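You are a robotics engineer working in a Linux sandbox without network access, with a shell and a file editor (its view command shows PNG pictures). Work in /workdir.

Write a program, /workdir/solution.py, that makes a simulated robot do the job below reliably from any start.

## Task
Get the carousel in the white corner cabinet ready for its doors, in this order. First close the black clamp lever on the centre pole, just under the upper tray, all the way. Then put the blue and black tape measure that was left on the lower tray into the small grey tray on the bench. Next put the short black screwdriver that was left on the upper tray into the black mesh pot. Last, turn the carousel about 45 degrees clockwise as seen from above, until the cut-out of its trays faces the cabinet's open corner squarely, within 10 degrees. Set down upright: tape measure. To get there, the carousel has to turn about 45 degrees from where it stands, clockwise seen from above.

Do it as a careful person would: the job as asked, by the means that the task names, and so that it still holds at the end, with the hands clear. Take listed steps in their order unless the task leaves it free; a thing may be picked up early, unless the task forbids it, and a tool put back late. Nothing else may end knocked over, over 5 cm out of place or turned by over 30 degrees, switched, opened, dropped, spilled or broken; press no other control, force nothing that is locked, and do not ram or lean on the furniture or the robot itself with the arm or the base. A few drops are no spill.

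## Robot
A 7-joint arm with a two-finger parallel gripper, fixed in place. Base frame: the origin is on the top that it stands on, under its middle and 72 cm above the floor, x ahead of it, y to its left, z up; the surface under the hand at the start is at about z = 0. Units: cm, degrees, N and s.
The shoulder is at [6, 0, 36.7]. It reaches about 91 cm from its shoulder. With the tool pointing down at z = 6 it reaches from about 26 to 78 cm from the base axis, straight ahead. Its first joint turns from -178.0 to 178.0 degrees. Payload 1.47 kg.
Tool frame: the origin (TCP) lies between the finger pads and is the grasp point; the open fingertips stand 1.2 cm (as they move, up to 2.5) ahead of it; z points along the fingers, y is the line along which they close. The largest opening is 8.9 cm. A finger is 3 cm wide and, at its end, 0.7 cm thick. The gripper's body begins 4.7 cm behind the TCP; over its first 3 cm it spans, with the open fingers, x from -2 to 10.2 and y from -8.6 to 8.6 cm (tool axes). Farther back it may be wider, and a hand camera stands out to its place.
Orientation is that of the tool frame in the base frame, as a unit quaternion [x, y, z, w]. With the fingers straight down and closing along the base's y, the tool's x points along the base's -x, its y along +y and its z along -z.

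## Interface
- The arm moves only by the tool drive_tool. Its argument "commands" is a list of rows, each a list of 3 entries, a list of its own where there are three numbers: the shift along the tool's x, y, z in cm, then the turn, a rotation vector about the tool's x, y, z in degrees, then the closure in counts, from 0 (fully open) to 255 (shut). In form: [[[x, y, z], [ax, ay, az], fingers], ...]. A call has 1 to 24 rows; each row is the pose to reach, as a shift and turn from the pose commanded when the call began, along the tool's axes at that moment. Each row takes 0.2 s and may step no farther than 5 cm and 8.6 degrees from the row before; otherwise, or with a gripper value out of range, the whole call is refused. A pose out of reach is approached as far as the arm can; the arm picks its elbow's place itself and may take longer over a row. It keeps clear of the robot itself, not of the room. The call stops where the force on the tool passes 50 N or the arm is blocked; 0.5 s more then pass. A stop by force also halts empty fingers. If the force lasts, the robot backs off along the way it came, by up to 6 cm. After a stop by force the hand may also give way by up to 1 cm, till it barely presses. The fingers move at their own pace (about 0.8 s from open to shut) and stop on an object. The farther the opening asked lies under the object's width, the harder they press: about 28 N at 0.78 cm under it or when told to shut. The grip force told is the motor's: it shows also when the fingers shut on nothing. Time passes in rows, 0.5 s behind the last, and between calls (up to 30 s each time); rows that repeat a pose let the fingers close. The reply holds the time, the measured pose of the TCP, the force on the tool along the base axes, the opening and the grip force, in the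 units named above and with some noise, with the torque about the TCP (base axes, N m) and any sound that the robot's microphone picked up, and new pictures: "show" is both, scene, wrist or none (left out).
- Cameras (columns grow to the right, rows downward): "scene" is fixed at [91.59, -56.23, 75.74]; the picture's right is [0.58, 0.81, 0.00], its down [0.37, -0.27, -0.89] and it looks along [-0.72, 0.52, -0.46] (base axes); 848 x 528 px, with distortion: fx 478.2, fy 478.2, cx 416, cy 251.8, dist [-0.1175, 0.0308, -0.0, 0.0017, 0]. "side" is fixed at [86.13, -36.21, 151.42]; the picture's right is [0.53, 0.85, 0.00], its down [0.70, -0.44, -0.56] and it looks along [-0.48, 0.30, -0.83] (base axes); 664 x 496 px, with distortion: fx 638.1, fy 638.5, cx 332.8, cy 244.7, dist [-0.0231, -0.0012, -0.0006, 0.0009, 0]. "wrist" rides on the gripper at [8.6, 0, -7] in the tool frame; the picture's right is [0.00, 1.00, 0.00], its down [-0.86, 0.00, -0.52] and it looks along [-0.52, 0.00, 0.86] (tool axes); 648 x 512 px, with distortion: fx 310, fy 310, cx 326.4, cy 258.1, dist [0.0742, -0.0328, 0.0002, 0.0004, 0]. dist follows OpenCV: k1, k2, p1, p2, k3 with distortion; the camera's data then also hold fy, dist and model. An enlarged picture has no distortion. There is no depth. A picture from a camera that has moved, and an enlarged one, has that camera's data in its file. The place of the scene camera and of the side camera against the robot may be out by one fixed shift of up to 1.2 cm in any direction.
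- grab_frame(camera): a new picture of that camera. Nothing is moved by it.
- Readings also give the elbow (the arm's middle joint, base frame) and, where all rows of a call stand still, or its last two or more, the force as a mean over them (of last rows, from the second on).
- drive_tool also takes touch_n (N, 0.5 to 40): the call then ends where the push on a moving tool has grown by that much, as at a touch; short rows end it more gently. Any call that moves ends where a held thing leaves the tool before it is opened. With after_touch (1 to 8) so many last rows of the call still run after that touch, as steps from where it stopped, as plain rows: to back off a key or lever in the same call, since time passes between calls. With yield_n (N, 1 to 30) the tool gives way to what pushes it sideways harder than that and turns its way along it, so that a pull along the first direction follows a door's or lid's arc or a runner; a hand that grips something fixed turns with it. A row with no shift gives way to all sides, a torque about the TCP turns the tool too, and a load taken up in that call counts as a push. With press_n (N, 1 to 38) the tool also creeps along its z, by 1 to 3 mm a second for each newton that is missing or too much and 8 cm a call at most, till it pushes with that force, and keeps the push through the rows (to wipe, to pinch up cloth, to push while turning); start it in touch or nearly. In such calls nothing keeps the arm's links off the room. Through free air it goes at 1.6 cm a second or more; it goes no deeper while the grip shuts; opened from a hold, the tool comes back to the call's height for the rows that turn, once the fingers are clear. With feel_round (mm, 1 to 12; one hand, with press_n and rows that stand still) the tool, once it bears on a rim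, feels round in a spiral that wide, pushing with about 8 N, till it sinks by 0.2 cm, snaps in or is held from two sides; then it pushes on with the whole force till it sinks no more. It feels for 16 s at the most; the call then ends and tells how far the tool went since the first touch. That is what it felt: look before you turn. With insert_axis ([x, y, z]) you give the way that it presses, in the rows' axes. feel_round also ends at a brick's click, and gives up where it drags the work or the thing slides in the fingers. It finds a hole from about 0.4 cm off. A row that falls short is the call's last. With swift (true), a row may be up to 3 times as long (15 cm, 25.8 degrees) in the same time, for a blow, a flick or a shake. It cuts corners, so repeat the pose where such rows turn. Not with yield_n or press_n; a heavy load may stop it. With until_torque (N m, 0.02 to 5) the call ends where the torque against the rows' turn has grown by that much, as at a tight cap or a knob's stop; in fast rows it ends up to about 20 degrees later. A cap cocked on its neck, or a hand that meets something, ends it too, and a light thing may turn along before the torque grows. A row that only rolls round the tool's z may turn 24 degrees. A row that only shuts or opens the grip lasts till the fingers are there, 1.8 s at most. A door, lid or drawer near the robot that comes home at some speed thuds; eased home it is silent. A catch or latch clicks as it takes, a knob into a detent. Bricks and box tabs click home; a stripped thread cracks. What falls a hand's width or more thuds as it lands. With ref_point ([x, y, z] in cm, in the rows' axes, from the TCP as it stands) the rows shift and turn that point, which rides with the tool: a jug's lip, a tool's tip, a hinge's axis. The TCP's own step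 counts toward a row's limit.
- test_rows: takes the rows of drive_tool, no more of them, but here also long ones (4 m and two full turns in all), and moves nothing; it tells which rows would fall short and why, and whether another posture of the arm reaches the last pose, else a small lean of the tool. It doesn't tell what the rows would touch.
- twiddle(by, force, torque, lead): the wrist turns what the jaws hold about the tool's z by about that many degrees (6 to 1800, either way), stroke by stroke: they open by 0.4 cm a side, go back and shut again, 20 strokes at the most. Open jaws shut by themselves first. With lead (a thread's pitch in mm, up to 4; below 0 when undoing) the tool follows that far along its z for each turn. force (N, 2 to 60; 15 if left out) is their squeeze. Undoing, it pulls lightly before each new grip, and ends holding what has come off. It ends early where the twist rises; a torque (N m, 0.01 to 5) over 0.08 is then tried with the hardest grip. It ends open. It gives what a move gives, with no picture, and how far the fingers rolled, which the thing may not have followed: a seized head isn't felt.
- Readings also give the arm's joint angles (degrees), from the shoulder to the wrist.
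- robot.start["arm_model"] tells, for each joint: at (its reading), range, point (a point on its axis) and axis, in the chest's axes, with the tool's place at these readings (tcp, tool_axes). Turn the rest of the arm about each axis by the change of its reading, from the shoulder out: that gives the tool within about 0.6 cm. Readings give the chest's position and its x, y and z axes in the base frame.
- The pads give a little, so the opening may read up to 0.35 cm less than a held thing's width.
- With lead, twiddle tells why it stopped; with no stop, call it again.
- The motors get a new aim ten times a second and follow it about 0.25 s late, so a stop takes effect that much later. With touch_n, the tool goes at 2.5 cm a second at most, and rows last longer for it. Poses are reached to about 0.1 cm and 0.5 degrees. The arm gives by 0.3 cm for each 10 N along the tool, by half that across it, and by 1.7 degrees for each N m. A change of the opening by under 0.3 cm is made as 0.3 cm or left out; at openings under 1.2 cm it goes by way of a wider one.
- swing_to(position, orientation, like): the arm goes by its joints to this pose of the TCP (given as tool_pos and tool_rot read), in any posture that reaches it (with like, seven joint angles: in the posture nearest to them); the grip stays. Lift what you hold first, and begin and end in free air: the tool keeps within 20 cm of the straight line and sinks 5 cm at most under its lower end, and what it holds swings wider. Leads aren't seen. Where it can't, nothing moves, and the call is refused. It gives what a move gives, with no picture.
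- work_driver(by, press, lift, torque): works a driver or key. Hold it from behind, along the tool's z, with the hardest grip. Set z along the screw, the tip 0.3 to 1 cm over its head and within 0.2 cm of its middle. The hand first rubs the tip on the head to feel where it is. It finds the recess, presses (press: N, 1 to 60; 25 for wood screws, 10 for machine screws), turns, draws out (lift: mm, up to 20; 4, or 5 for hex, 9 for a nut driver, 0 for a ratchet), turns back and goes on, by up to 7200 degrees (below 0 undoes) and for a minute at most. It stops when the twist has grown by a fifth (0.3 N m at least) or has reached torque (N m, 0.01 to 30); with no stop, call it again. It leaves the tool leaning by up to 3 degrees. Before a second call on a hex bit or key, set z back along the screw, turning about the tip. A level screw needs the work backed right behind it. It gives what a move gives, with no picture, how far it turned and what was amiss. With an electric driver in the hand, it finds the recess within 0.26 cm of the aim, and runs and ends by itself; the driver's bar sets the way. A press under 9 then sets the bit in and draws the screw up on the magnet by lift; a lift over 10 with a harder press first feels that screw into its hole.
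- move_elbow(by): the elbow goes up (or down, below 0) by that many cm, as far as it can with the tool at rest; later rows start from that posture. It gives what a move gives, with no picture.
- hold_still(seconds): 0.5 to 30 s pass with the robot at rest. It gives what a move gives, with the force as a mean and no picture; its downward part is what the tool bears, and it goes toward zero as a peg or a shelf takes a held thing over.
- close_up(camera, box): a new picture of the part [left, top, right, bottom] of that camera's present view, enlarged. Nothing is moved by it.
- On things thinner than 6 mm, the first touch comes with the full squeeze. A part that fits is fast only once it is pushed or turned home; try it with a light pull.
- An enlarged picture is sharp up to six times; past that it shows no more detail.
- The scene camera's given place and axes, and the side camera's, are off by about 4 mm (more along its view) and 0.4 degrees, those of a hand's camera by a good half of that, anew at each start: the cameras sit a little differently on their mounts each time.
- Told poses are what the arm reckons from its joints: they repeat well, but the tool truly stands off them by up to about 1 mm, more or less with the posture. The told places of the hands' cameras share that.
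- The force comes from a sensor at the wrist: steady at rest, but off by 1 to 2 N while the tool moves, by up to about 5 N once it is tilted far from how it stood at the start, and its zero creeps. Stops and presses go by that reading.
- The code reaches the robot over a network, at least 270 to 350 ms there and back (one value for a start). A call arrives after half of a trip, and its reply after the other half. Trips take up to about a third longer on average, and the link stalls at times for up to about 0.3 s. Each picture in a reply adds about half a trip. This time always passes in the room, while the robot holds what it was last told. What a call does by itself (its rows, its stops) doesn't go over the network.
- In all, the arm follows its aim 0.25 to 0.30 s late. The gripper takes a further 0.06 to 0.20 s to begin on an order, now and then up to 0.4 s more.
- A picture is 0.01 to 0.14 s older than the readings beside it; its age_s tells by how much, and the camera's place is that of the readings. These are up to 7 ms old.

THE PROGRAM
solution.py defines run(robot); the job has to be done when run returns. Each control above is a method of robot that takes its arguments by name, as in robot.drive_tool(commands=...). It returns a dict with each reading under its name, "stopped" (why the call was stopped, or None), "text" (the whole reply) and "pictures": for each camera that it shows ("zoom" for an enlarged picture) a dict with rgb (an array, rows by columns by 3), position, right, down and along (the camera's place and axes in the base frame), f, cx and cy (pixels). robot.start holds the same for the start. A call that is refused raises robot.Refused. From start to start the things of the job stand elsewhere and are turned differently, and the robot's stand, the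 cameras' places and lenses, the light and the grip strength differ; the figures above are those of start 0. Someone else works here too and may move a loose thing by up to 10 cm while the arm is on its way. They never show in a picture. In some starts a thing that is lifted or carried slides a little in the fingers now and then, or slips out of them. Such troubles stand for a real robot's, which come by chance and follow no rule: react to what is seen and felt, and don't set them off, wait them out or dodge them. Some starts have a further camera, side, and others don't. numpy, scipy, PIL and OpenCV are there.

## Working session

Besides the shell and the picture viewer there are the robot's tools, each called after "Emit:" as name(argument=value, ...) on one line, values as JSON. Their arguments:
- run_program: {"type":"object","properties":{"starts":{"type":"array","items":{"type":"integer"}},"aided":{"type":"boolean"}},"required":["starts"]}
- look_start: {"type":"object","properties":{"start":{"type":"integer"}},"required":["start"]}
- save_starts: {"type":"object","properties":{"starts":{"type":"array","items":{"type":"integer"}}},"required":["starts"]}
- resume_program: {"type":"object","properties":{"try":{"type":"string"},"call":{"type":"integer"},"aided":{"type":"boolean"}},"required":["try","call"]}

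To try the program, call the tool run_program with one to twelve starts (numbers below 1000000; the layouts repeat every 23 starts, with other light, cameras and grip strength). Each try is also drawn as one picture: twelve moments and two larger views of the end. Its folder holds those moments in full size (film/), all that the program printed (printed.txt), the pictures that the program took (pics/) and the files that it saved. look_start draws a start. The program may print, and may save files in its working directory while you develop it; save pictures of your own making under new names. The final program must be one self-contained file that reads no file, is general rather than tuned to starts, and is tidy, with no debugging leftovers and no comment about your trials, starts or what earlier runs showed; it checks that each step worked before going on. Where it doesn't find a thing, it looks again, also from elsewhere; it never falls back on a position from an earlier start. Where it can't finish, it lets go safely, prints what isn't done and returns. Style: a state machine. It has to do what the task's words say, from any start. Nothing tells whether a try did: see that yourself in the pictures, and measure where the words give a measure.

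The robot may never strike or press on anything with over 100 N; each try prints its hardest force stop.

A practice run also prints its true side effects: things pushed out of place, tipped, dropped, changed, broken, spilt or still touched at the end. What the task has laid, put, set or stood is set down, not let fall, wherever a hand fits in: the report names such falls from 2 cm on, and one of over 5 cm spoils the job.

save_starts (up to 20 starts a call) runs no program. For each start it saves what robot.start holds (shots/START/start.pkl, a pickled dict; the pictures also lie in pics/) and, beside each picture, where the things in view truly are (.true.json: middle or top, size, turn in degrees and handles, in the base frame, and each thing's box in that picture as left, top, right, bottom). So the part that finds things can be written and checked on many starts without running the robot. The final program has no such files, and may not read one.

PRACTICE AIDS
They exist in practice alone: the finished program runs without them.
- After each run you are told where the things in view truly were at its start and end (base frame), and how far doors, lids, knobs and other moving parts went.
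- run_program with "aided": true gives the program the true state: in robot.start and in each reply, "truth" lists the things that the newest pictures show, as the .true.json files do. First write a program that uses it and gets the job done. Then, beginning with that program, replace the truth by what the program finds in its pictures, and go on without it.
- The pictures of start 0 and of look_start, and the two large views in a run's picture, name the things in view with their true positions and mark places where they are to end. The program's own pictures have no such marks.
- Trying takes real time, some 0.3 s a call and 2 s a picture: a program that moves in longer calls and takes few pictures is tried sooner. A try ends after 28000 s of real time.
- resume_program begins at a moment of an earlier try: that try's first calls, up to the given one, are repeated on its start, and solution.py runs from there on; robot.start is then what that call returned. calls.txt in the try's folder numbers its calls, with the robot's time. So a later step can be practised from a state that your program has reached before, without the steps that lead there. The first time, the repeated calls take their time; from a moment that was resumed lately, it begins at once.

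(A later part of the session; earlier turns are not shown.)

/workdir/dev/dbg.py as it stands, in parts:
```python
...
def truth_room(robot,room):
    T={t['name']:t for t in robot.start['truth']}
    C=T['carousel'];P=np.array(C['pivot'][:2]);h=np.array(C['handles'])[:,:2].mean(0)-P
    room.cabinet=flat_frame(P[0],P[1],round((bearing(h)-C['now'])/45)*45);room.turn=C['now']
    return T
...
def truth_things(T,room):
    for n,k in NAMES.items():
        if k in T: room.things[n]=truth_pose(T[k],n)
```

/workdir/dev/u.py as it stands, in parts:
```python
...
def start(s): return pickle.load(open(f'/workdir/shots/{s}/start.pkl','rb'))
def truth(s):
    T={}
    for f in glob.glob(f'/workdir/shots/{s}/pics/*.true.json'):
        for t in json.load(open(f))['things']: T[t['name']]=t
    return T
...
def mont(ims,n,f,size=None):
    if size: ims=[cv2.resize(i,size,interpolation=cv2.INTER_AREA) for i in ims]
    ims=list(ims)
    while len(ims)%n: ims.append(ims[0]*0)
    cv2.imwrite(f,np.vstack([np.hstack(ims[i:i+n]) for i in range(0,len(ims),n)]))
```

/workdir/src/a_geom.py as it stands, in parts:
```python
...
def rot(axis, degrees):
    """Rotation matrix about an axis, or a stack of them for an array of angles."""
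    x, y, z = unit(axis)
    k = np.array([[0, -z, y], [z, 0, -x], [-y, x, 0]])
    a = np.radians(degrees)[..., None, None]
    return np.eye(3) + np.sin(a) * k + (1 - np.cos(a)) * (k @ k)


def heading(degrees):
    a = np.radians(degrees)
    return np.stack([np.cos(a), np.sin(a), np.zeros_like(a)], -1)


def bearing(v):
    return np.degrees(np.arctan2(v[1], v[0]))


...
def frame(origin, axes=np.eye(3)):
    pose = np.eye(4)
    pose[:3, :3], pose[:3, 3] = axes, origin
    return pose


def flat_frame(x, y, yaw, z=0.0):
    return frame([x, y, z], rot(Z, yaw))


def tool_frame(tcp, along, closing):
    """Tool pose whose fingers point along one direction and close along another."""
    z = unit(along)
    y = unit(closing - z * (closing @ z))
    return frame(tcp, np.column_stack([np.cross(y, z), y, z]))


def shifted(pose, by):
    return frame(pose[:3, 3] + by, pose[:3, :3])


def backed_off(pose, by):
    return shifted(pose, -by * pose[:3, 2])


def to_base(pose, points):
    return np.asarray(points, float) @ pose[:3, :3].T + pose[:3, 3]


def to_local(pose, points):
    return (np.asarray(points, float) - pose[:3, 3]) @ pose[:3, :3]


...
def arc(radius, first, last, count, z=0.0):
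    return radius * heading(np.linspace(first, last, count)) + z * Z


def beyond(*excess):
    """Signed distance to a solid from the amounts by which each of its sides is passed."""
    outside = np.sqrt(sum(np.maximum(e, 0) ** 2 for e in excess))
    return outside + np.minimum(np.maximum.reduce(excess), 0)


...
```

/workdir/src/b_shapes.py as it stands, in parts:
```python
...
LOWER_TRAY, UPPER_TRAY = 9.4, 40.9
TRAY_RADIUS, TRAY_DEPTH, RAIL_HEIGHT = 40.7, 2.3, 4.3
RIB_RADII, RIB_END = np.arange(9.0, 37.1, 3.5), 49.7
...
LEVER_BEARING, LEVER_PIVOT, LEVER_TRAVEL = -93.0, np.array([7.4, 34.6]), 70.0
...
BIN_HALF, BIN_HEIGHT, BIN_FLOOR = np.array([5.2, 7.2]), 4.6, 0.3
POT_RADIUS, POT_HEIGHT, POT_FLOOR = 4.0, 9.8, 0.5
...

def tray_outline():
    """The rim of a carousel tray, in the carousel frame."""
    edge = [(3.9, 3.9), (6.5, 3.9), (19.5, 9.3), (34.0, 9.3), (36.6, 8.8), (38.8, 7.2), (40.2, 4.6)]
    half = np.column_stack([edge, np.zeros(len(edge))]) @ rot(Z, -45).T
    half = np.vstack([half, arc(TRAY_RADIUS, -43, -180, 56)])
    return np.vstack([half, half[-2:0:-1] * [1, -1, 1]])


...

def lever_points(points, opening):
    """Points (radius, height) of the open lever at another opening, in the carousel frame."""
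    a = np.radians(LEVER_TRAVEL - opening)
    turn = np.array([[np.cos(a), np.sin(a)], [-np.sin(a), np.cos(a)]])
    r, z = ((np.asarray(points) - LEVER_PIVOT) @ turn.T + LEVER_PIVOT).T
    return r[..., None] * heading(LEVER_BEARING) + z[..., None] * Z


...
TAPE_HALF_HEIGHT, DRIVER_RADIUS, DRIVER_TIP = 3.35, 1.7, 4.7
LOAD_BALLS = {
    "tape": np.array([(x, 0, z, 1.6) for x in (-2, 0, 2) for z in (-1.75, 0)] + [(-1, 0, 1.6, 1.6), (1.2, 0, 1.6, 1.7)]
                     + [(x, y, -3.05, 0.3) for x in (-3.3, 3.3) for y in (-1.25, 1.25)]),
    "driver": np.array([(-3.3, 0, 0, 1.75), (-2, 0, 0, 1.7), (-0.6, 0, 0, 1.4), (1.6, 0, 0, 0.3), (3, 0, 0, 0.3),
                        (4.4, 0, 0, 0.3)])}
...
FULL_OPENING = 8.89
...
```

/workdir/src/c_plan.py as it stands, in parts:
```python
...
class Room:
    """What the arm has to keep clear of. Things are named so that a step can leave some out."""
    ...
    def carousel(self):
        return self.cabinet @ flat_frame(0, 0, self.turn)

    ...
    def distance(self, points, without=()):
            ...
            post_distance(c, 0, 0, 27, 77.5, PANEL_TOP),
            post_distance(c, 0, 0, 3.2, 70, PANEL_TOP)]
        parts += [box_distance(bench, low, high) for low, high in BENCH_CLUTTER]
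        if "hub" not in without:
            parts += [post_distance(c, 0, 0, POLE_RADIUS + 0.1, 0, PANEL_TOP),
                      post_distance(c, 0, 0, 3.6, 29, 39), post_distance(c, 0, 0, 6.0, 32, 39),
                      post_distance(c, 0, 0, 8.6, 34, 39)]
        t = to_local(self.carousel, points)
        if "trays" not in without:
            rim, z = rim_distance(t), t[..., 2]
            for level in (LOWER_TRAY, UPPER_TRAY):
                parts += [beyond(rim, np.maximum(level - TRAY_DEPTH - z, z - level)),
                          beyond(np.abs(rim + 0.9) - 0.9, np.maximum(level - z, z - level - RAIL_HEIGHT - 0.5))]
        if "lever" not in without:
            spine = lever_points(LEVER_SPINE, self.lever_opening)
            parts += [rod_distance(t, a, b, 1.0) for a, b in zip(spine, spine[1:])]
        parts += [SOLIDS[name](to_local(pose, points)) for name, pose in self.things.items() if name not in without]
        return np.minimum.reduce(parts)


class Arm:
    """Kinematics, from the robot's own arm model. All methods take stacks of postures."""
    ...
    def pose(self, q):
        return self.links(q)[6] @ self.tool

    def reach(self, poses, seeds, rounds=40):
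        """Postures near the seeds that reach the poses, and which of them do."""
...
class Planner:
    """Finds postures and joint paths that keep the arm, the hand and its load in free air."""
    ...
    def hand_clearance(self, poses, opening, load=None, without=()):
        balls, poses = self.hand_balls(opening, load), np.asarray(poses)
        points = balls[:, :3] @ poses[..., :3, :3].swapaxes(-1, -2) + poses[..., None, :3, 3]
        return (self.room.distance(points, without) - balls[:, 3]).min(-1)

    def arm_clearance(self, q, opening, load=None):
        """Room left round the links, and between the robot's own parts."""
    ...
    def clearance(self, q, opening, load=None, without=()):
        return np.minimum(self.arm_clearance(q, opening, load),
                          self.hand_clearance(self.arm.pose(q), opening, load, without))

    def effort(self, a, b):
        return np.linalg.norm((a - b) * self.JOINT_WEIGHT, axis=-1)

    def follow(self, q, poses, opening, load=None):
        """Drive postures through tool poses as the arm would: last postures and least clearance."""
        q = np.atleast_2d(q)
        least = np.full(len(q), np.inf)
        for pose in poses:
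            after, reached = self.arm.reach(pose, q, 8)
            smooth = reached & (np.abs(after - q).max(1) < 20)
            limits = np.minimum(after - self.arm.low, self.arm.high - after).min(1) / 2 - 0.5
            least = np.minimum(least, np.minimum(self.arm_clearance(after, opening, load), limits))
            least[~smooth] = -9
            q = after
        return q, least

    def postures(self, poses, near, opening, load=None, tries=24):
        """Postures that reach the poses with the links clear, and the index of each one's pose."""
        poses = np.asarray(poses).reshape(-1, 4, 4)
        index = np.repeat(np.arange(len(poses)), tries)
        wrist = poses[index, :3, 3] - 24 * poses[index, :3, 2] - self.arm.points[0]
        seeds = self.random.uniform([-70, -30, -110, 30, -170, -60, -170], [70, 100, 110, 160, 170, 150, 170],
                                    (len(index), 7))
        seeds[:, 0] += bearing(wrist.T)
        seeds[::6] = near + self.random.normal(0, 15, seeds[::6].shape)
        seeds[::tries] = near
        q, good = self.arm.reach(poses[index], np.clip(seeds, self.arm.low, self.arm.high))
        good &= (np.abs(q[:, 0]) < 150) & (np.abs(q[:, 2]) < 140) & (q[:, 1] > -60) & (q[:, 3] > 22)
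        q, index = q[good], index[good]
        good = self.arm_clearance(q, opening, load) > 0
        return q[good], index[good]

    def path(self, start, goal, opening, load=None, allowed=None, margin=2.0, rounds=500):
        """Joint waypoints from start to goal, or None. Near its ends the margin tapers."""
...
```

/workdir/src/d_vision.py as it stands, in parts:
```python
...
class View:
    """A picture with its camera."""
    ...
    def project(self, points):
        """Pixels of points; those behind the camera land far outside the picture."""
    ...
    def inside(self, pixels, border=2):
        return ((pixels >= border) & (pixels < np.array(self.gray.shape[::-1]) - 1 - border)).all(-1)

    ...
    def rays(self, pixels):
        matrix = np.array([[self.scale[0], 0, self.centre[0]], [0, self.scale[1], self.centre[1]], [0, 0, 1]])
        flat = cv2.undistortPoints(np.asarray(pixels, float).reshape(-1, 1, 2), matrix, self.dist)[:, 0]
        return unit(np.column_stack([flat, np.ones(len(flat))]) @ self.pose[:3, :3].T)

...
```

View /workdir/m.png

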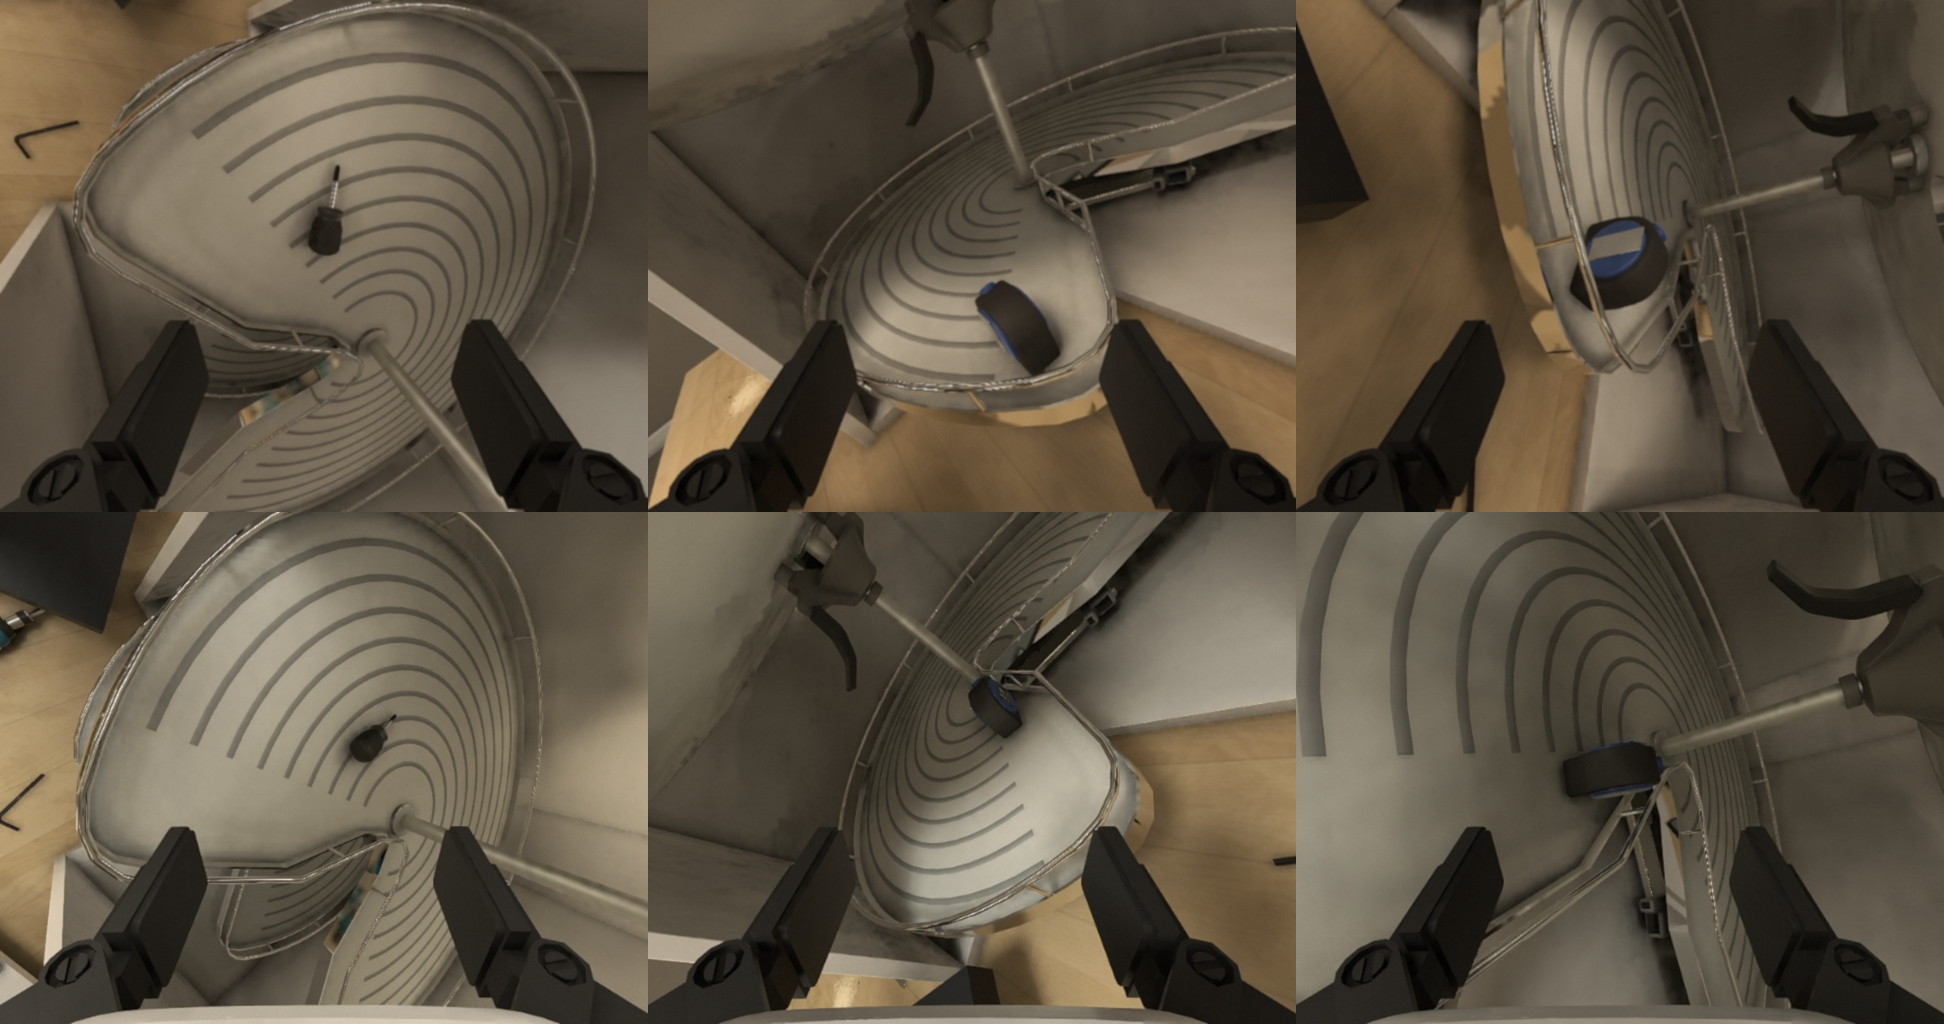

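```bash
cd /workdir/dev; cat > lib.py <<'E'
import sys,time,glob,pickle;sys.path.insert(0,'/workdir')
import u
exec(''.join(open(f).read() for f in sorted(glob.glob('/workdir/src/[a-z]*.py')))+open('/workdir/dev/dbg.py').read())
def setup(n):
    class R:start=u.start(n)
    R.start['truth']=list(u.truth(n).values());room=Room();T=truth_room(R,room);truth_things(T,room);arm=Arm(R.start);return room,arm,Planner(arm,room),np.array(R.start['joint angles'])
def logpose(e): return frame(e['pos'],Rotation.from_quat(e['rot']).as_matrix())
E
cat > v5.py <<'E'
from lib import *
def sample(im,px):
    sh=px.shape[:-1];p=px.reshape(-1,sh[-1],2).astype(np.float32)
    return cv2.remap(im,p[...,0],p[...,1],cv2.INTER_LINEAR,borderMode=cv2.BORDER_REPLICATE).reshape(sh+im.shape[2:])
def marks(v,car,z):
    off=np.arange(-1.7,1.71,0.05);b=np.arange(54,307,2.)
    P=(RIB_RADII[:,None,None,None]+off[:,None])*heading(b)[:,None,:]+z*Z
    px=v.project(to_base(car,P));g=sample(np.log(v.gray+8),px)
    k=np.r_[np.ones(7)/14,-np.ones(15)/15,np.ones(7)/14]
    from scipy.ndimage import correlate1d
    r=correlate1d(g,k,axis=-1)[...,14:-14];i=r.argmax(-1).clip(1,r.shape[-1]-2)
    a,c,d=(np.take_along_axis(r,(i+j)[...,None],-1)[...,0] for j in(-1,0,1))
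    o=off[14:-14][i]+0.05*np.clip((a-d)/(2*(a-2*c+d)-1e-9),-1,1)
    sc=np.linalg.norm(px[...,-1,:]-px[...,0,:],axis=-1)/3.4
    gl=np.take_along_axis(g,(i+14-11)[...,None],-1)[...,0];gr=np.take_along_axis(g,(i+14+11)[...,None],-1)[...,0]
    ok=v.inside(px).all(-1)&(c>0.08)&(c<0.5)&(sc>3)&(np.abs(gl-gr)<0.1)
    Q=(RIB_RADII[:,None]+o)[...,None]*heading(b)+z*Z
    return v.project(to_base(car,Q[ok])),np.broadcast_to(RIB_RADII[:,None],ok.shape)[ok],sc[ok],c[ok]
for s in (0,7):
    room,*_=setup(s);L=pickle.load(open(f'../runs/006_start{s}/log.pkl','rb'))
    E=np.eye(4);idx=[(0,40.9),(2,40.9),(5,9.4),(8,9.4),(10,9.4)]
    for mode in ('he','he+f+z'):
      x=np.zeros(12)
      for it in range(3):
        obs=[]
        E=frame(x[:3],Rotation.from_rotvec(x[3:6],degrees=True).as_matrix())
        for i,z in idx:
            v=View(L[i]['pic']);p0=v.pose.copy();v.pose=p0@E;v.eye=v.pose[:3,3]
            px,r,sc,c=marks(v,room.carousel,z);d=v.rays(px)@v.pose[:3,:3];obs.append((p0,d,r,sc,z))
        def res(x,split=False):
            E=frame(x[:3],Rotation.from_rotvec(x[3:6],degrees=True).as_matrix());o=[]
            for p0,d,r,sc,z in obs:
                if mode!='he': d=d*[1+x[8]/100,1+x[8]/100,1];z=z+(x[9] if z>20 else x[10])
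                P=p0@E;w=d@P[:3,:3].T;h=P[:3,3]+w*(z-P[2,3])/w[:,2:]
                o.append((np.linalg.norm(h[:,:2]-room.cabinet[:2,3]-x[6:8],axis=1)-r)*np.minimum(sc,12))
            return o if split else np.r_[np.concatenate(o),x*0.01]
        x=least_squares(res,x,loss='cauchy',f_scale=0.5).x
      print(s,mode,x,[(len(o),round(float(np.median(np.abs(o))),2)) for o in res(x,True)])
E
python3 v5.py
```

```text
0 he [-0.04 -0.03  0.41  0.07 -0.08  0.18  0.08 -0.03  0.    0.    0.    0.  ] [(823, 0.09), (306, 0.29), (541, 0.21), (379, 0.27), (383, 0.55)]
0 he+f+z [-0.05 -0.05  0.47  0.03 -0.06  0.18  0.09 -0.01  0.03  0.01 -0.06  0.  ] [(822, 0.09), (305, 0.11), (536, 0.16), (376, 0.18), (380, 0.27)]
7 he [ 0.16 -0.13 -0.48  0.09  0.32 -0.09 -0.06 -0.01  0.    0.    0.    0.  ] [(800, 0.1), (456, 0.26), (590, 0.24), (588, 0.19), (505, 0.09)]
7 he+f+z [ 0.18 -0.09 -0.6   0.14  0.29 -0.1  -0.05 -0.03 -0.26  0.    0.02  0.  ] [(802, 0.09), (455, 0.1), (594, 0.18), (587, 0.14), (509, 0.13)]
```

```bash
cd /workdir/dev; cat >> lib.py <<'E'
HE={0:[-0.05,-0.05,0.47,0.03,-0.06,0.18],7:[0.17,-0.1,-0.52,0.12,0.3,-0.1]}
def calpic(s,i,M=None):
    L=pickle.load(open(f'/workdir/runs/006_start{s}/log.pkl','rb'));p=dict(L[i]['pic']);x=HE[s]
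    cam=View(p).pose
    if L[i]['cam']=='zoom':
        j=i
        while L[j]['cam']=='zoom': j-=1
        base=View(L[j]['pic']).pose
    else: base=cam
    P=base@frame(x[:3],Rotation.from_rotvec(x[3:],degrees=True).as_matrix())@np.linalg.inv(base)@cam
    if M is not None: P=np.linalg.inv(M)@P
    p.update(position=P[:3,3],right=P[:3,0],down=P[:3,1],along=P[:3,2]);return p
E
cat > v6.py <<'E'
from lib import *
L=pickle.load(open(f'/workdir/runs/006_start0/log.pkl','rb'));print(View(L[0]['pic']).pose,View(L[1]['pic']).pose,{k:v for k,v in L[1]['pic'].items() if k!='rgb'})
ims=[]
for s,i,z in((0,0,45.2),(7,0,45.2),(0,2,45.2),(0,5,13.7),(7,5,13.7),(7,10,13.7)):
    M=u.cab(s);M[:2,3]+={0:[.08,-.02],7:[-.05,-.02]}[s]
    im=u.top(calpic(s,i,M),z,(-2,44),(-24,14),0.07,grid=5,gamma=0.7)
    o=tray_outline()@rot(Z,45).T
    for p in o: cv2.circle(im,(int((p[0]+2)/.07),int((14-p[1])/.07)),2,(0,0,255),-1)
    ims.append(im)
u.mont(ims,3,'../m.png')
E
python3 v6.py
```

```text
[[-0.72  0.69 -0.   17.19]
 [ 0.53  0.56  0.64 27.24]
 [ 0.44  0.46 -0.77 70.06]
 [ 0.    0.    0.    1.  ]] [[-0.72  0.69 -0.   17.17]
 [ 0.53  0.56  0.64 27.26]
 [ 0.44  0.46 -0.77 70.04]
 [ 0.    0.    0.    1.  ]] {'position': array([17.17, 27.26, 70.04]), 'right': array([-0.72,  0.53,  0.44]), 'down': array([0.69, 0.56, 0.46]), 'along': array([-0.  ,  0.64, -0.77]), 'f': 1214.2, 'cx': 310.2, 'cy': 435.1, 'age_s': 0.043}
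```

View /workdir/m.png

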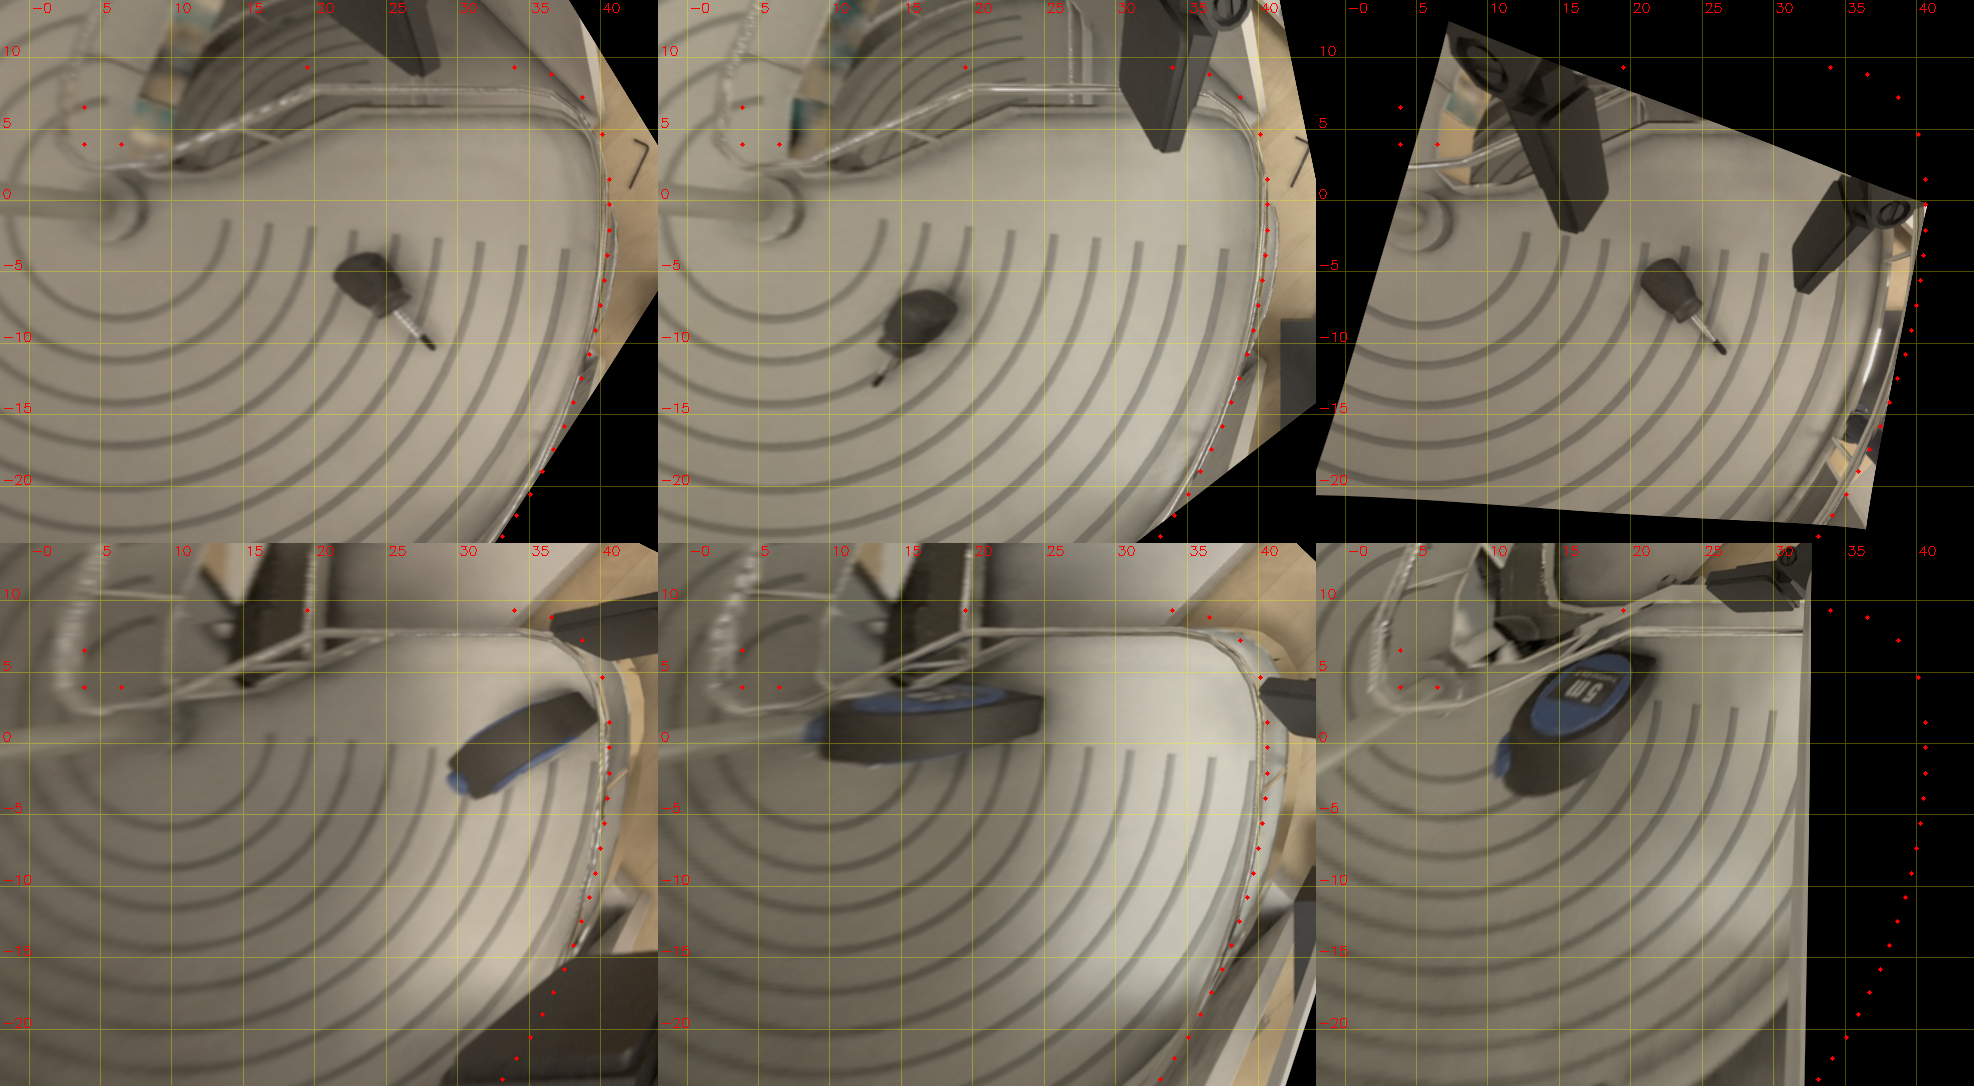

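```bash
cd /workdir; python3 - <<'E'
s=open('src/b_shapes.py').read()
s=s.replace("TRAY_RADIUS, TRAY_DEPTH, RAIL_HEIGHT = 40.7, 2.3, 4.3","TRAY_DEPTH, TRAY_LIP = 2.3, 1.2\nRAIL_RADIUS, RAIL_HEIGHT, RAIL_EDGE = 40.25, 4.3, 7.8")
a=s.index('def tray_outline');b=s.index('def lever_points')
s=s[:a]+'''def rail_outline():
    """The rail round a carousel tray, in the carousel frame."""
    edge = [(2.7, 2.7), (4.2, 2.3), (7.5, 2.6), (20, RAIL_EDGE), (35, RAIL_EDGE), (37.3, 7.1), (39.2, 5.2)]
    half = np.column_stack([edge, np.zeros(len(edge))]) @ rot(Z, -45).T
    half = np.vstack([half, arc(RAIL_RADIUS, -41.7, -180, 56)])
    return np.vstack([half, half[-2:0:-1] * [1, -1, 1]])


def rail_distance_map(reach=60, cell=0.1):
    size = int(2 * reach / cell) + 1
    inside = np.zeros((size, size), np.uint8)
    cv2.fillPoly(inside, [np.round((rail_outline()[:, :2] + reach) / cell).astype(np.int32)], 1)
    table = cell * (cv2.distanceTransform(1 - inside, cv2.DIST_L2, 5)
                    - cv2.distanceTransform(inside, cv2.DIST_L2, 5))

    def look_up(p):
        i = np.clip((p[..., :2] + reach) / cell + 0.5, 0, size - 1).astype(int)
        return table[i[..., 1], i[..., 0]]
    return look_up


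outside_rail = rail_distance_map()


'''+s[b:]
open('src/b_shapes.py','w').write(s)
s=open('src/c_plan.py').read()
a=s.index('        if "trays" not in without:');b=s.index('        if "lever" not in')
s=s[:a]+'''        out, z = outside_rail(t), t[..., 2]
        for level in (LOWER_TRAY, UPPER_TRAY):
            parts += [beyond(out - TRAY_LIP, np.maximum(level - TRAY_DEPTH - z, z - level)),
                      beyond(np.abs(out), np.maximum(level - z, z - level - RAIL_HEIGHT)) - 0.35]
'''+s[b:]
a=s.index('    def follow(');b=s.index('    def postures(')
s=s[:a]+'''    def follow(self, q, courses, opening, load=None):
        """Drive postures along their courses as the arm would: last postures and least clearance."""
        least = self.arm_clearance(q, opening, load)
        for poses in np.swapaxes(courses, 0, 1):
            after, reached = self.arm.reach(poses, q, 10)
            limits = np.minimum(after - self.arm.low, self.arm.high - after).min(1) / 2 - 0.5
            least = np.minimum.reduce([least, self.arm_clearance(after, opening, load), limits])
            least[~reached | (np.abs(after - q).max(1) > 25)] = -9
            q = after
        return q, least

    def ranked(self, courses, merits, near, opening, load=None):
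        """Ways to drive the courses (rows of tool poses), best first: course index, first and last posture."""
        best = np.argsort(-np.asarray(merits))[:48]
        if not len(best):
            return []
        q, index = self.postures(np.asarray(courses)[best, 0], near, opening, load, max(24, 400 // len(best)))
        if not len(q):
            return []
        index = best[index]
        last, room = self.follow(q, np.asarray(courses)[index, 1:], opening, load)
        worth = np.asarray(merits)[index] + np.minimum(room, 2.5) - self.effort(q, near) / 100
        ways = []
        for i in np.argsort(-worth)[:300]:
            if room[i] > 0 and all(self.effort(q[i], other) > 25 for _, other, _ in ways):
                ways.append((index[i], q[i], last[i]))
        return ways[:12]

'''+s[b:]
s=s.replace('''        q, index = q[good], index[good]
        good = self.arm_clearance(q, opening, load) > 0
''','''        q, index = q[good], index[good]
        good = self.arm_clearance(q, opening, load) > 0 if len(q) else []
''')
open('src/c_plan.py','w').write(s)
E
cat > src/f_work.py <<'E'
# ---------------------------------------------------------------- grasps and places
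# A grasp is the tool's pose in the frame of the thing that it holds.

def tape_grasps():
    """Grasps across the tape measure's width or its length, each with its width and merit."""
    for closing, width, merit, heights in ((Y, 3.2, 2.0, (0.6, 1.5)), (X, 7.0, 0.0, (-0.2, 0.7))):
        for angle, height, sign in itertools.product(np.arange(-135, 136, 7.5), heights, (1, -1)):
            along = rot(closing, angle) @ -Z
            yield tool_frame(height * Z - 0.9 * along, along, sign * closing), width, merit - 0.3 * height


def driver_grasps(leans):
    """Grasps on the handle of the lying screwdriver, the hand leaning back over the handle's end."""
    for lean, sign in itertools.product(leans, (1, -1)):
        along = rot(Y, -lean) @ -Z
        sin, cos = np.abs(along[[0, 2]])
        tcp = (-3.1 - 0.8 * along[0]) * X + (2.4 * cos + 1.5 * sin + 0.45 - DRIVER_RADIUS) * Z
        yield tool_frame(tcp, along, sign * Y), 2 * DRIVER_RADIUS, -abs(lean - max(leans, key=abs)) / 20


def pick_course(grasp):
    """Tool poses from where the hand takes its last look, through the grasp, to just off the ground."""
    return [backed_off(grasp, back) for back in (8, 5, 2.5, 0)] + [shifted(grasp, 1.5 * Z)]


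def place_course(goal, height):
    return [shifted(goal, share * height * Z) for share in (1, 0.75, 0.5, 0.25, 0)]


def tape_places(bin_pose):
    """Upright poses of the tape measure in the grey tray, each with its merit."""
    for yaw, x, y in itertools.product(range(0, 360, 15), (-1.5, 0, 1.5), (-2.5, 0, 2.5)):
        yield bin_pose @ flat_frame(x, y, yaw, BIN_FLOOR + TAPE_HALF_HEIGHT), -0.1 * np.hypot(x, y)


def driver_places(pot_pose):
    """Poses of the screwdriver in the pot, tip down and leaning a little, each with its merit."""
    for yaw, lean, out in itertools.product(range(0, 360, 30), (10, 16, 22, 28), np.arange(0, 2.9, 0.35)):
        axes = rot(Y, 90 - lean)
        tip = out * X + (POT_FLOOR + 0.5) * Z
        yield pot_pose @ flat_frame(0, 0, yaw) @ frame(tip - DRIVER_TIP * axes[:, 0], axes), 0.0


def carried(name, grasp):
    """The balls that cover a held thing, in the tool frame."""
    balls = LOAD_BALLS[name]
    return np.column_stack([to_local(grasp, balls[:, :3]), balls[:, 3]])


def lever_course(carousel, side, pitch):
    """Tool poses that sweep the lever shut with the edge of the closed fingers."""
    outward = carousel[:3, :3] @ heading(LEVER_BEARING)
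    along = -rot(Z, side) @ outward * np.cos(np.radians(pitch)) - Z * np.sin(np.radians(pitch))
    closing = np.cross(along, rot(Z, side - 90) @ outward)
    contact = [lever_points([12.9, 27.85], opening) for opening in (92, 80, 68, 56, 44, 32, 20, 10, 0)]
    return [tool_frame(p + 1.5 * outward + 0.8 * Z, along, closing) for p in to_base(carousel, contact)]


def turning_course(cabinet, first, last, radius, flip, lean):
    """Tool poses that come down astride the upper tray's rail and take it round."""
    along = rot(Y, lean) @ -Z
    astride = flat_frame(0, 0, -45) @ tool_frame([radius, RAIL_EDGE, UPPER_TRAY + RAIL_HEIGHT + 0.6], along, flip * Y)
    poses = [cabinet @ flat_frame(0, 0, turn) @ astride for turn in np.linspace(first, last, 10)]
    return [shifted(poses[0], 6 * Z), shifted(poses[0], 3 * Z), *poses, shifted(poses[-1], 3 * Z),
            shifted(poses[-1], 6 * Z)]


class Strategist:
    """Chooses grasps and places that the arm can reach with room to spare."""

    def __init__(self, planner):
        self.planner, self.room = planner, planner.room

    @staticmethod
    def gape(width):
        return min(width + 3.2, FULL_OPENING)

    def picks(self, name, pose, grasps, near):
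        """Ways to pick the thing up, best first: grasp, its width, first and last posture."""
        ways = []
        for width in sorted({width for _, width, _ in grasps}):
            group = [(grasp, merit) for grasp, w, merit in grasps if w == width]
            courses = np.array([pick_course(pose @ grasp) for grasp, _ in group])
            room = np.minimum(self.planner.hand_clearance(courses[:, :4], self.gape(width), None, [name]).min(1),
                              self.planner.hand_clearance(courses[:, 3:], width, None, [name]).min(1))
            good = np.nonzero(room > 0.15)[0]
            merits = [group[i][1] + 2 * min(room[i], 1.0) for i in good]
            ways += [(group[good[i]][0], width, first, last)
                     for i, first, last in self.planner.ranked(courses[good], merits, near, self.gape(width))]
        return ways

    def places(self, name, goals, grasp, width, near, height):
        """Ways to set the held thing down at one of the goals, best first: tool pose and first posture."""
        load = carried(name, grasp)
        tools = np.array([goal @ grasp for goal, _ in goals])
        ways_in = [self.planner.hand_clearance(tools + frame((0, 0, up), np.zeros((3, 3))) - np.diag([0, 0, 0, 1]),
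                                               width, load if up else None, [name]) for up in (0, 1.2, 4)]
        room = np.minimum.reduce([self.planner.hand_clearance(tools, width + RELEASE[name], None, [name]), *ways_in])
        good = np.nonzero(room > 0.05)[0]
        merits = [goals[i][1] + 6 * min(room[i], 0.8) for i in good]
        courses = [place_course(tools[i], height) for i in good]
        return [(tools[good[i]], first) for i, first, _ in self.planner.ranked(courses, merits, near, width, load)]


RELEASE = {"tape": 1.4, "driver": 0.7}
E
cat > dev/g3.py <<'E'
from lib import *
rng=np.random.default_rng(1)
for n in range(23):
    room,arm,pl,q0=setup(n);room.lever_opening=0;S=Strategist(pl);t0=time.time()
    for k in range(2):
        P=room.things['tape']=room.things['tape']@flat_frame(0,0,45*k)
        ways=S.picks('tape',P,list(tape_grasps()),q0);o=[]
        for g,w,a,b in ways[:3]+ways[-1:]:
            G=P@g;d=room.cabinet[:3,:3].T@-G[:3,2]
            pl_=S.places('tape',list(tape_places(room.things['bin'])),g,w,b,8)
            o.append('w%.0f az%4d t%2d cam%+d r%.1f p%d'%(w,bearing(d),np.degrees(np.arccos(d[2])),np.sign(G[2,0]),pl.clearance(b,w,None,['tape'])[0],len(pl_)))
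        print(n,to_local(room.cabinet,P[:3,3])[:2],len(ways),o,'%.1f'%(time.time()-t0))
E
cd dev; python3 g3.py
```

```text
0 [33.8 -0.4] 12 ['w3 az  37 t52 cam+1 r2.4 p12', 'w3 az  37 t52 cam-1 r2.1 p12', 'w3 az  37 t52 cam+1 r2.4 p12', 'w3 az  37 t45 cam-1 r2.5 p12'] 2.1
0 [33.8 -0.4] 6 ['w7 az  -7 t37 cam-1 r2.5 p12', 'w7 az  -7 t37 cam+1 r2.5 p12', 'w7 az  -7 t52 cam-1 r2.1 p0', 'w7 az  -7 t52 cam+1 r2.1 p12'] 3.0
1 [33.5 -1.1] 12 ['w3 az  28 t52 cam+1 r2.3 p12', 'w3 az  28 t52 cam-1 r1.9 p12', 'w3 az  28 t52 cam+1 r2.5 p12', 'w3 az  28 t52 cam-1 r1.9 p12'] 2.1
1 [33.5 -1.1] 6 ['w3 az  73 t37 cam+1 r0.4 p12', 'w3 az  73 t37 cam-1 r0.2 p12', 'w7 az -16 t37 cam-1 r2.5 p12', 'w7 az -17 t45 cam+1 r2.0 p12'] 3.6
2 [15.2 -3.2] 4 ['w3 az  12 t59 cam+1 r4.1 p12', 'w3 az  12 t59 cam+1 r1.8 p12', 'w3 az  11 t75 cam+1 r2.3 p7', 'w3 az  11 t75 cam+1 r0.2 p6'] 1.3
2 [15.2 -3.2] 0 [] 1.6
3 [ 31.5 -13.3] 1 ['w3 az -16 t52 cam-1 r2.0 p0', 'w3 az -16 t52 cam-1 r2.0 p0'] 0.3
3 [ 31.5 -13.3] 7 ['w3 az  29 t45 cam+1 r1.7 p12', 'w3 az  29 t52 cam+1 r1.9 p12', 'w3 az  29 t45 cam+1 r1.7 p12', 'w3 az  29 t52 cam+1 r0.3 p12'] 2.4
4 [ 23.9 -11.1] 3 ['w3 az  78 t59 cam+1 r2.8 p12', 'w7 az -11 t45 cam+1 r1.0 p12', 'w7 az -11 t45 cam+1 r0.9 p12', 'w7 az -11 t45 cam+1 r0.9 p12'] 1.0
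4 [ 23.9 -11.1] 7 ['w3 az 124 t59 cam+1 r2.2 p12', 'w7 az  33 t52 cam+1 r2.9 p12', 'w7 az  33 t59 cam+1 r3.7 p12', 'w7 az  33 t67 cam+1 r1.7 p0'] 1.9
5 [ 29.5 -15. ] 5 ['w3 az  29 t52 cam+1 r1.9 p12', 'w3 az  29 t45 cam+1 r0.6 p12', 'w3 az  29 t45 cam+1 r1.1 p12', 'w7 az 119 t59 cam+1 r3.7 p12'] 1.7
5 [ 29.5 -15. ] 4 ['w3 az  74 t67 cam+1 r2.4 p7', 'w3 az  74 t59 cam+1 r2.9 p12', 'w3 az  74 t59 cam+1 r1.8 p12', 'w3 az  74 t67 cam+1 r0.3 p12'] 3.0
6 [23.4 -3.7] 4 ['w7 az  47 t52 cam+1 r2.1 p12', 'w7 az  47 t52 cam+1 r2.6 p12', 'w7 az  47 t59 cam+1 r1.5 p12', 'w7 az  47 t59 cam+1 r0.2 p12'] 1.0
6 [23.4 -3.7] 5 ['w3 az   2 t59 cam+1 r2.9 p12', 'w3 az   2 t52 cam+1 r2.6 p12', 'w3 az   2 t52 cam+1 r1.7 p12', 'w3 az   2 t52 cam+1 r1.7 p12'] 2.8
7 [15.7  1.4] 3 ['w3 az -10 t59 cam+1 r1.7 p12', 'w3 az -10 t67 cam+1 r1.6 p12', 'w3 az -10 t59 cam+1 r0.7 p12', 'w3 az -10 t59 cam+1 r0.7 p12'] 1.8
7 [15.7  1.4] 0 [] 1.9
8 [ 20.7 -11.2] 3 ['w3 az  35 t67 cam+1 r2.8 p0', 'w3 az  35 t59 cam+1 r1.6 p12', 'w3 az  35 t59 cam+1 r1.8 p12', 'w3 az  35 t59 cam+1 r1.8 p12'] 1.5
8 [ 20.7 -11.2] 0 [] 1.7
9 [26.1 -3.1] 7 ['w3 az   0 t52 cam+1 r2.6 p12', 'w3 az   0 t52 cam+1 r2.6 p12', 'w3 az   0 t52 cam+1 r1.6 p12', 'w3 az   0 t59 cam+1 r1.9 p12'] 1.7
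9 [26.1 -3.1] 4 ['w3 az  45 t52 cam+1 r2.4 p12', 'w3 az  45 t52 cam+1 r2.4 p12', 'w3 az  45 t59 cam+1 r2.0 p12', 'w3 az  45 t59 cam+1 r2.0 p12'] 3.3
10 [21.6 -5.2] 6 ['w7 az  13 t52 cam+1 r2.3 p12', 'w7 az  13 t59 cam+1 r2.8 p0', 'w7 az  13 t52 cam+1 r2.9 p12', 'w7 az  13 t52 cam+1 r2.9 p12'] 0.7
10 [21.6 -5.2] 0 [] 1.0
11 [32.6 -7.4] 4 ['w3 az 135 t59 cam+1 r2.9 p12', 'w3 az 135 t67 cam+1 r1.5 p12', 'w7 az  44 t45 cam+1 r1.3 p12', 'w7 az  44 t45 cam+1 r1.2 p12'] 1.1
11 [32.6 -7.4] 4 ['w3 az   0 t52 cam-1 r1.6 p12', 'w3 az   0 t52 cam-1 r1.5 p0', 'w3 az   0 t37 cam+1 r1.6 p12', 'w7 az  89 t45 cam+1 r0.7 p12'] 2.5
12 [13.  -7.1] 0 [] 0.2
12 [13.  -7.1] 2 ['w7 az  42 t59 cam+1 r0.5 p0', 'w7 az  42 t52 cam+1 r2.4 p12', 'w7 az  42 t52 cam+1 r2.4 p12'] 0.9
13 [31. -7.] 7 ['w3 az  78 t45 cam+1 r0.0 p12', 'w7 az -12 t37 cam+1 r1.3 p12', 'w7 az -12 t37 cam+1 r1.2 p12', 'w7 az -12 t52 cam-1 r0.7 p0'] 1.2
13 [31. -7.] 3 ['w7 az  32 t45 cam+1 r1.4 p12', 'w7 az  32 t45 cam+1 r1.4 p12', 'w7 az  32 t45 cam+1 r1.4 p12', 'w7 az  32 t45 cam+1 r1.4 p12'] 2.2
14 [26.09 -6.72] 5 ['w7 az -18 t45 cam+1 r1.4 p12', 'w7 az -18 t45 cam+1 r1.1 p12', 'w7 az -18 t45 cam+1 r1.4 p12', 'w7 az -18 t45 cam+1 r0.6 p12'] 0.9
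14 [26.09 -6.72] 5 ['w7 az  26 t52 cam+1 r2.6 p12', 'w7 az  26 t52 cam+1 r2.7 p12', 'w7 az  26 t59 cam+1 r2.0 p10', 'w7 az  26 t59 cam+1 r2.0 p10'] 1.8
15 [29.4  2.4] 5 ['w3 az -18 t45 cam+1 r1.7 p12', 'w3 az -18 t45 cam+1 r1.1 p12', 'w3 az -18 t45 cam+1 r1.0 p12', 'w3 az -18 t45 cam+1 r0.2 p12'] 1.8
15 [29.4  2.4] 12 ['w3 az  26 t45 cam+1 r2.7 p12', 'w3 az  26 t45 cam+1 r2.2 p12', 'w3 az  26 t52 cam+1 r1.9 p12', 'w3 az  26 t52 cam+1 r0.3 p12'] 3.6
16 [ 17.  -12.2] 4 ['w3 az  25 t67 cam+1 r2.8 p0', 'w3 az  25 t59 cam+1 r2.5 p12', 'w3 az  25 t59 cam+1 r2.1 p12', 'w3 az  25 t75 cam+1 r2.3 p0'] 0.9
16 [ 17.  -12.2] 1 ['w3 az  71 t67 cam+1 r1.9 p12', 'w3 az  71 t67 cam+1 r1.9 p12'] 1.7
17 [ 19.6 -10. ] 2 ['w3 az   0 t52 cam+1 r2.3 p12', 'w3 az   0 t59 cam+1 r0.3 p12', 'w3 az   0 t59 cam+1 r0.3 p12'] 1.1
17 [ 19.6 -10. ] 3 ['w3 az  44 t59 cam+1 r3.3 p12', 'w3 az  44 t59 cam+1 r3.0 p12', 'w3 az  44 t59 cam+1 r0.9 p12', 'w3 az  44 t59 cam+1 r0.9 p12'] 2.3
18 [28.43 -3.11] 4 ['w7 az  48 t52 cam+1 r2.2 p12', 'w7 az  48 t52 cam+1 r1.5 p12', 'w7 az  48 t45 cam+1 r0.7 p12', 'w7 az  48 t45 cam+1 r0.6 p12'] 0.9
18 [28.43 -3.11] 7 ['w3 az   2 t45 cam+1 r1.6 p12', 'w3 az   2 t45 cam+1 r1.6 p12', 'w3 az   2 t45 cam+1 r1.6 p12', 'w3 az   2 t52 cam+1 r2.1 p12'] 2.7
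19 [31.3 -0.8] 12 ['w3 az  23 t45 cam+1 r2.8 p12', 'w3 az  23 t45 cam+1 r2.2 p12', 'w3 az  23 t45 cam+1 r2.7 p12', 'w3 az  23 t52 cam+1 r0.4 p12'] 2.0
19 [31.3 -0.8] 1 ['w7 az -21 t52 cam-1 r0.2 p0', 'w7 az -21 t52 cam-1 r0.2 p0'] 2.3
20 [11.9 -4. ] 0 [] 0.2
20 [11.9 -4. ] 1 ['w7 az  14 t67 cam+1 r2.5 p0', 'w7 az  14 t67 cam+1 r2.5 p0'] 0.5
21 [ 20.2 -10.4] 4 ['w3 az  29 t67 cam+1 r2.8 p5', 'w3 az  29 t59 cam+1 r1.3 p12', 'w3 az  29 t59 cam+1 r2.4 p12', 'w3 az  29 t75 cam+1 r1.9 p2'] 1.1
21 [ 20.2 -10.4] 1 ['w3 az  74 t59 cam+1 r2.3 p12', 'w3 az  74 t59 cam+1 r2.3 p12'] 1.8
22 [ 26.5 -15.4] 3 ['w3 az 101 t59 cam+1 r2.3 p12', 'w7 az  10 t45 cam+1 r1.1 p12', 'w7 az  10 t45 cam+1 r0.4 p12', 'w7 az  10 t45 cam+1 r0.4 p12'] 1.2
22 [ 26.5 -15.4] 5 ['w7 az  55 t59 cam+1 r3.3 p12', 'w7 az  55 t67 cam+1 r2.7 p0', 'w7 az  55 t67 cam+1 r1.8 p0', 'w7 az  55 t67 cam+1 r0.9 p0'] 1.7
```

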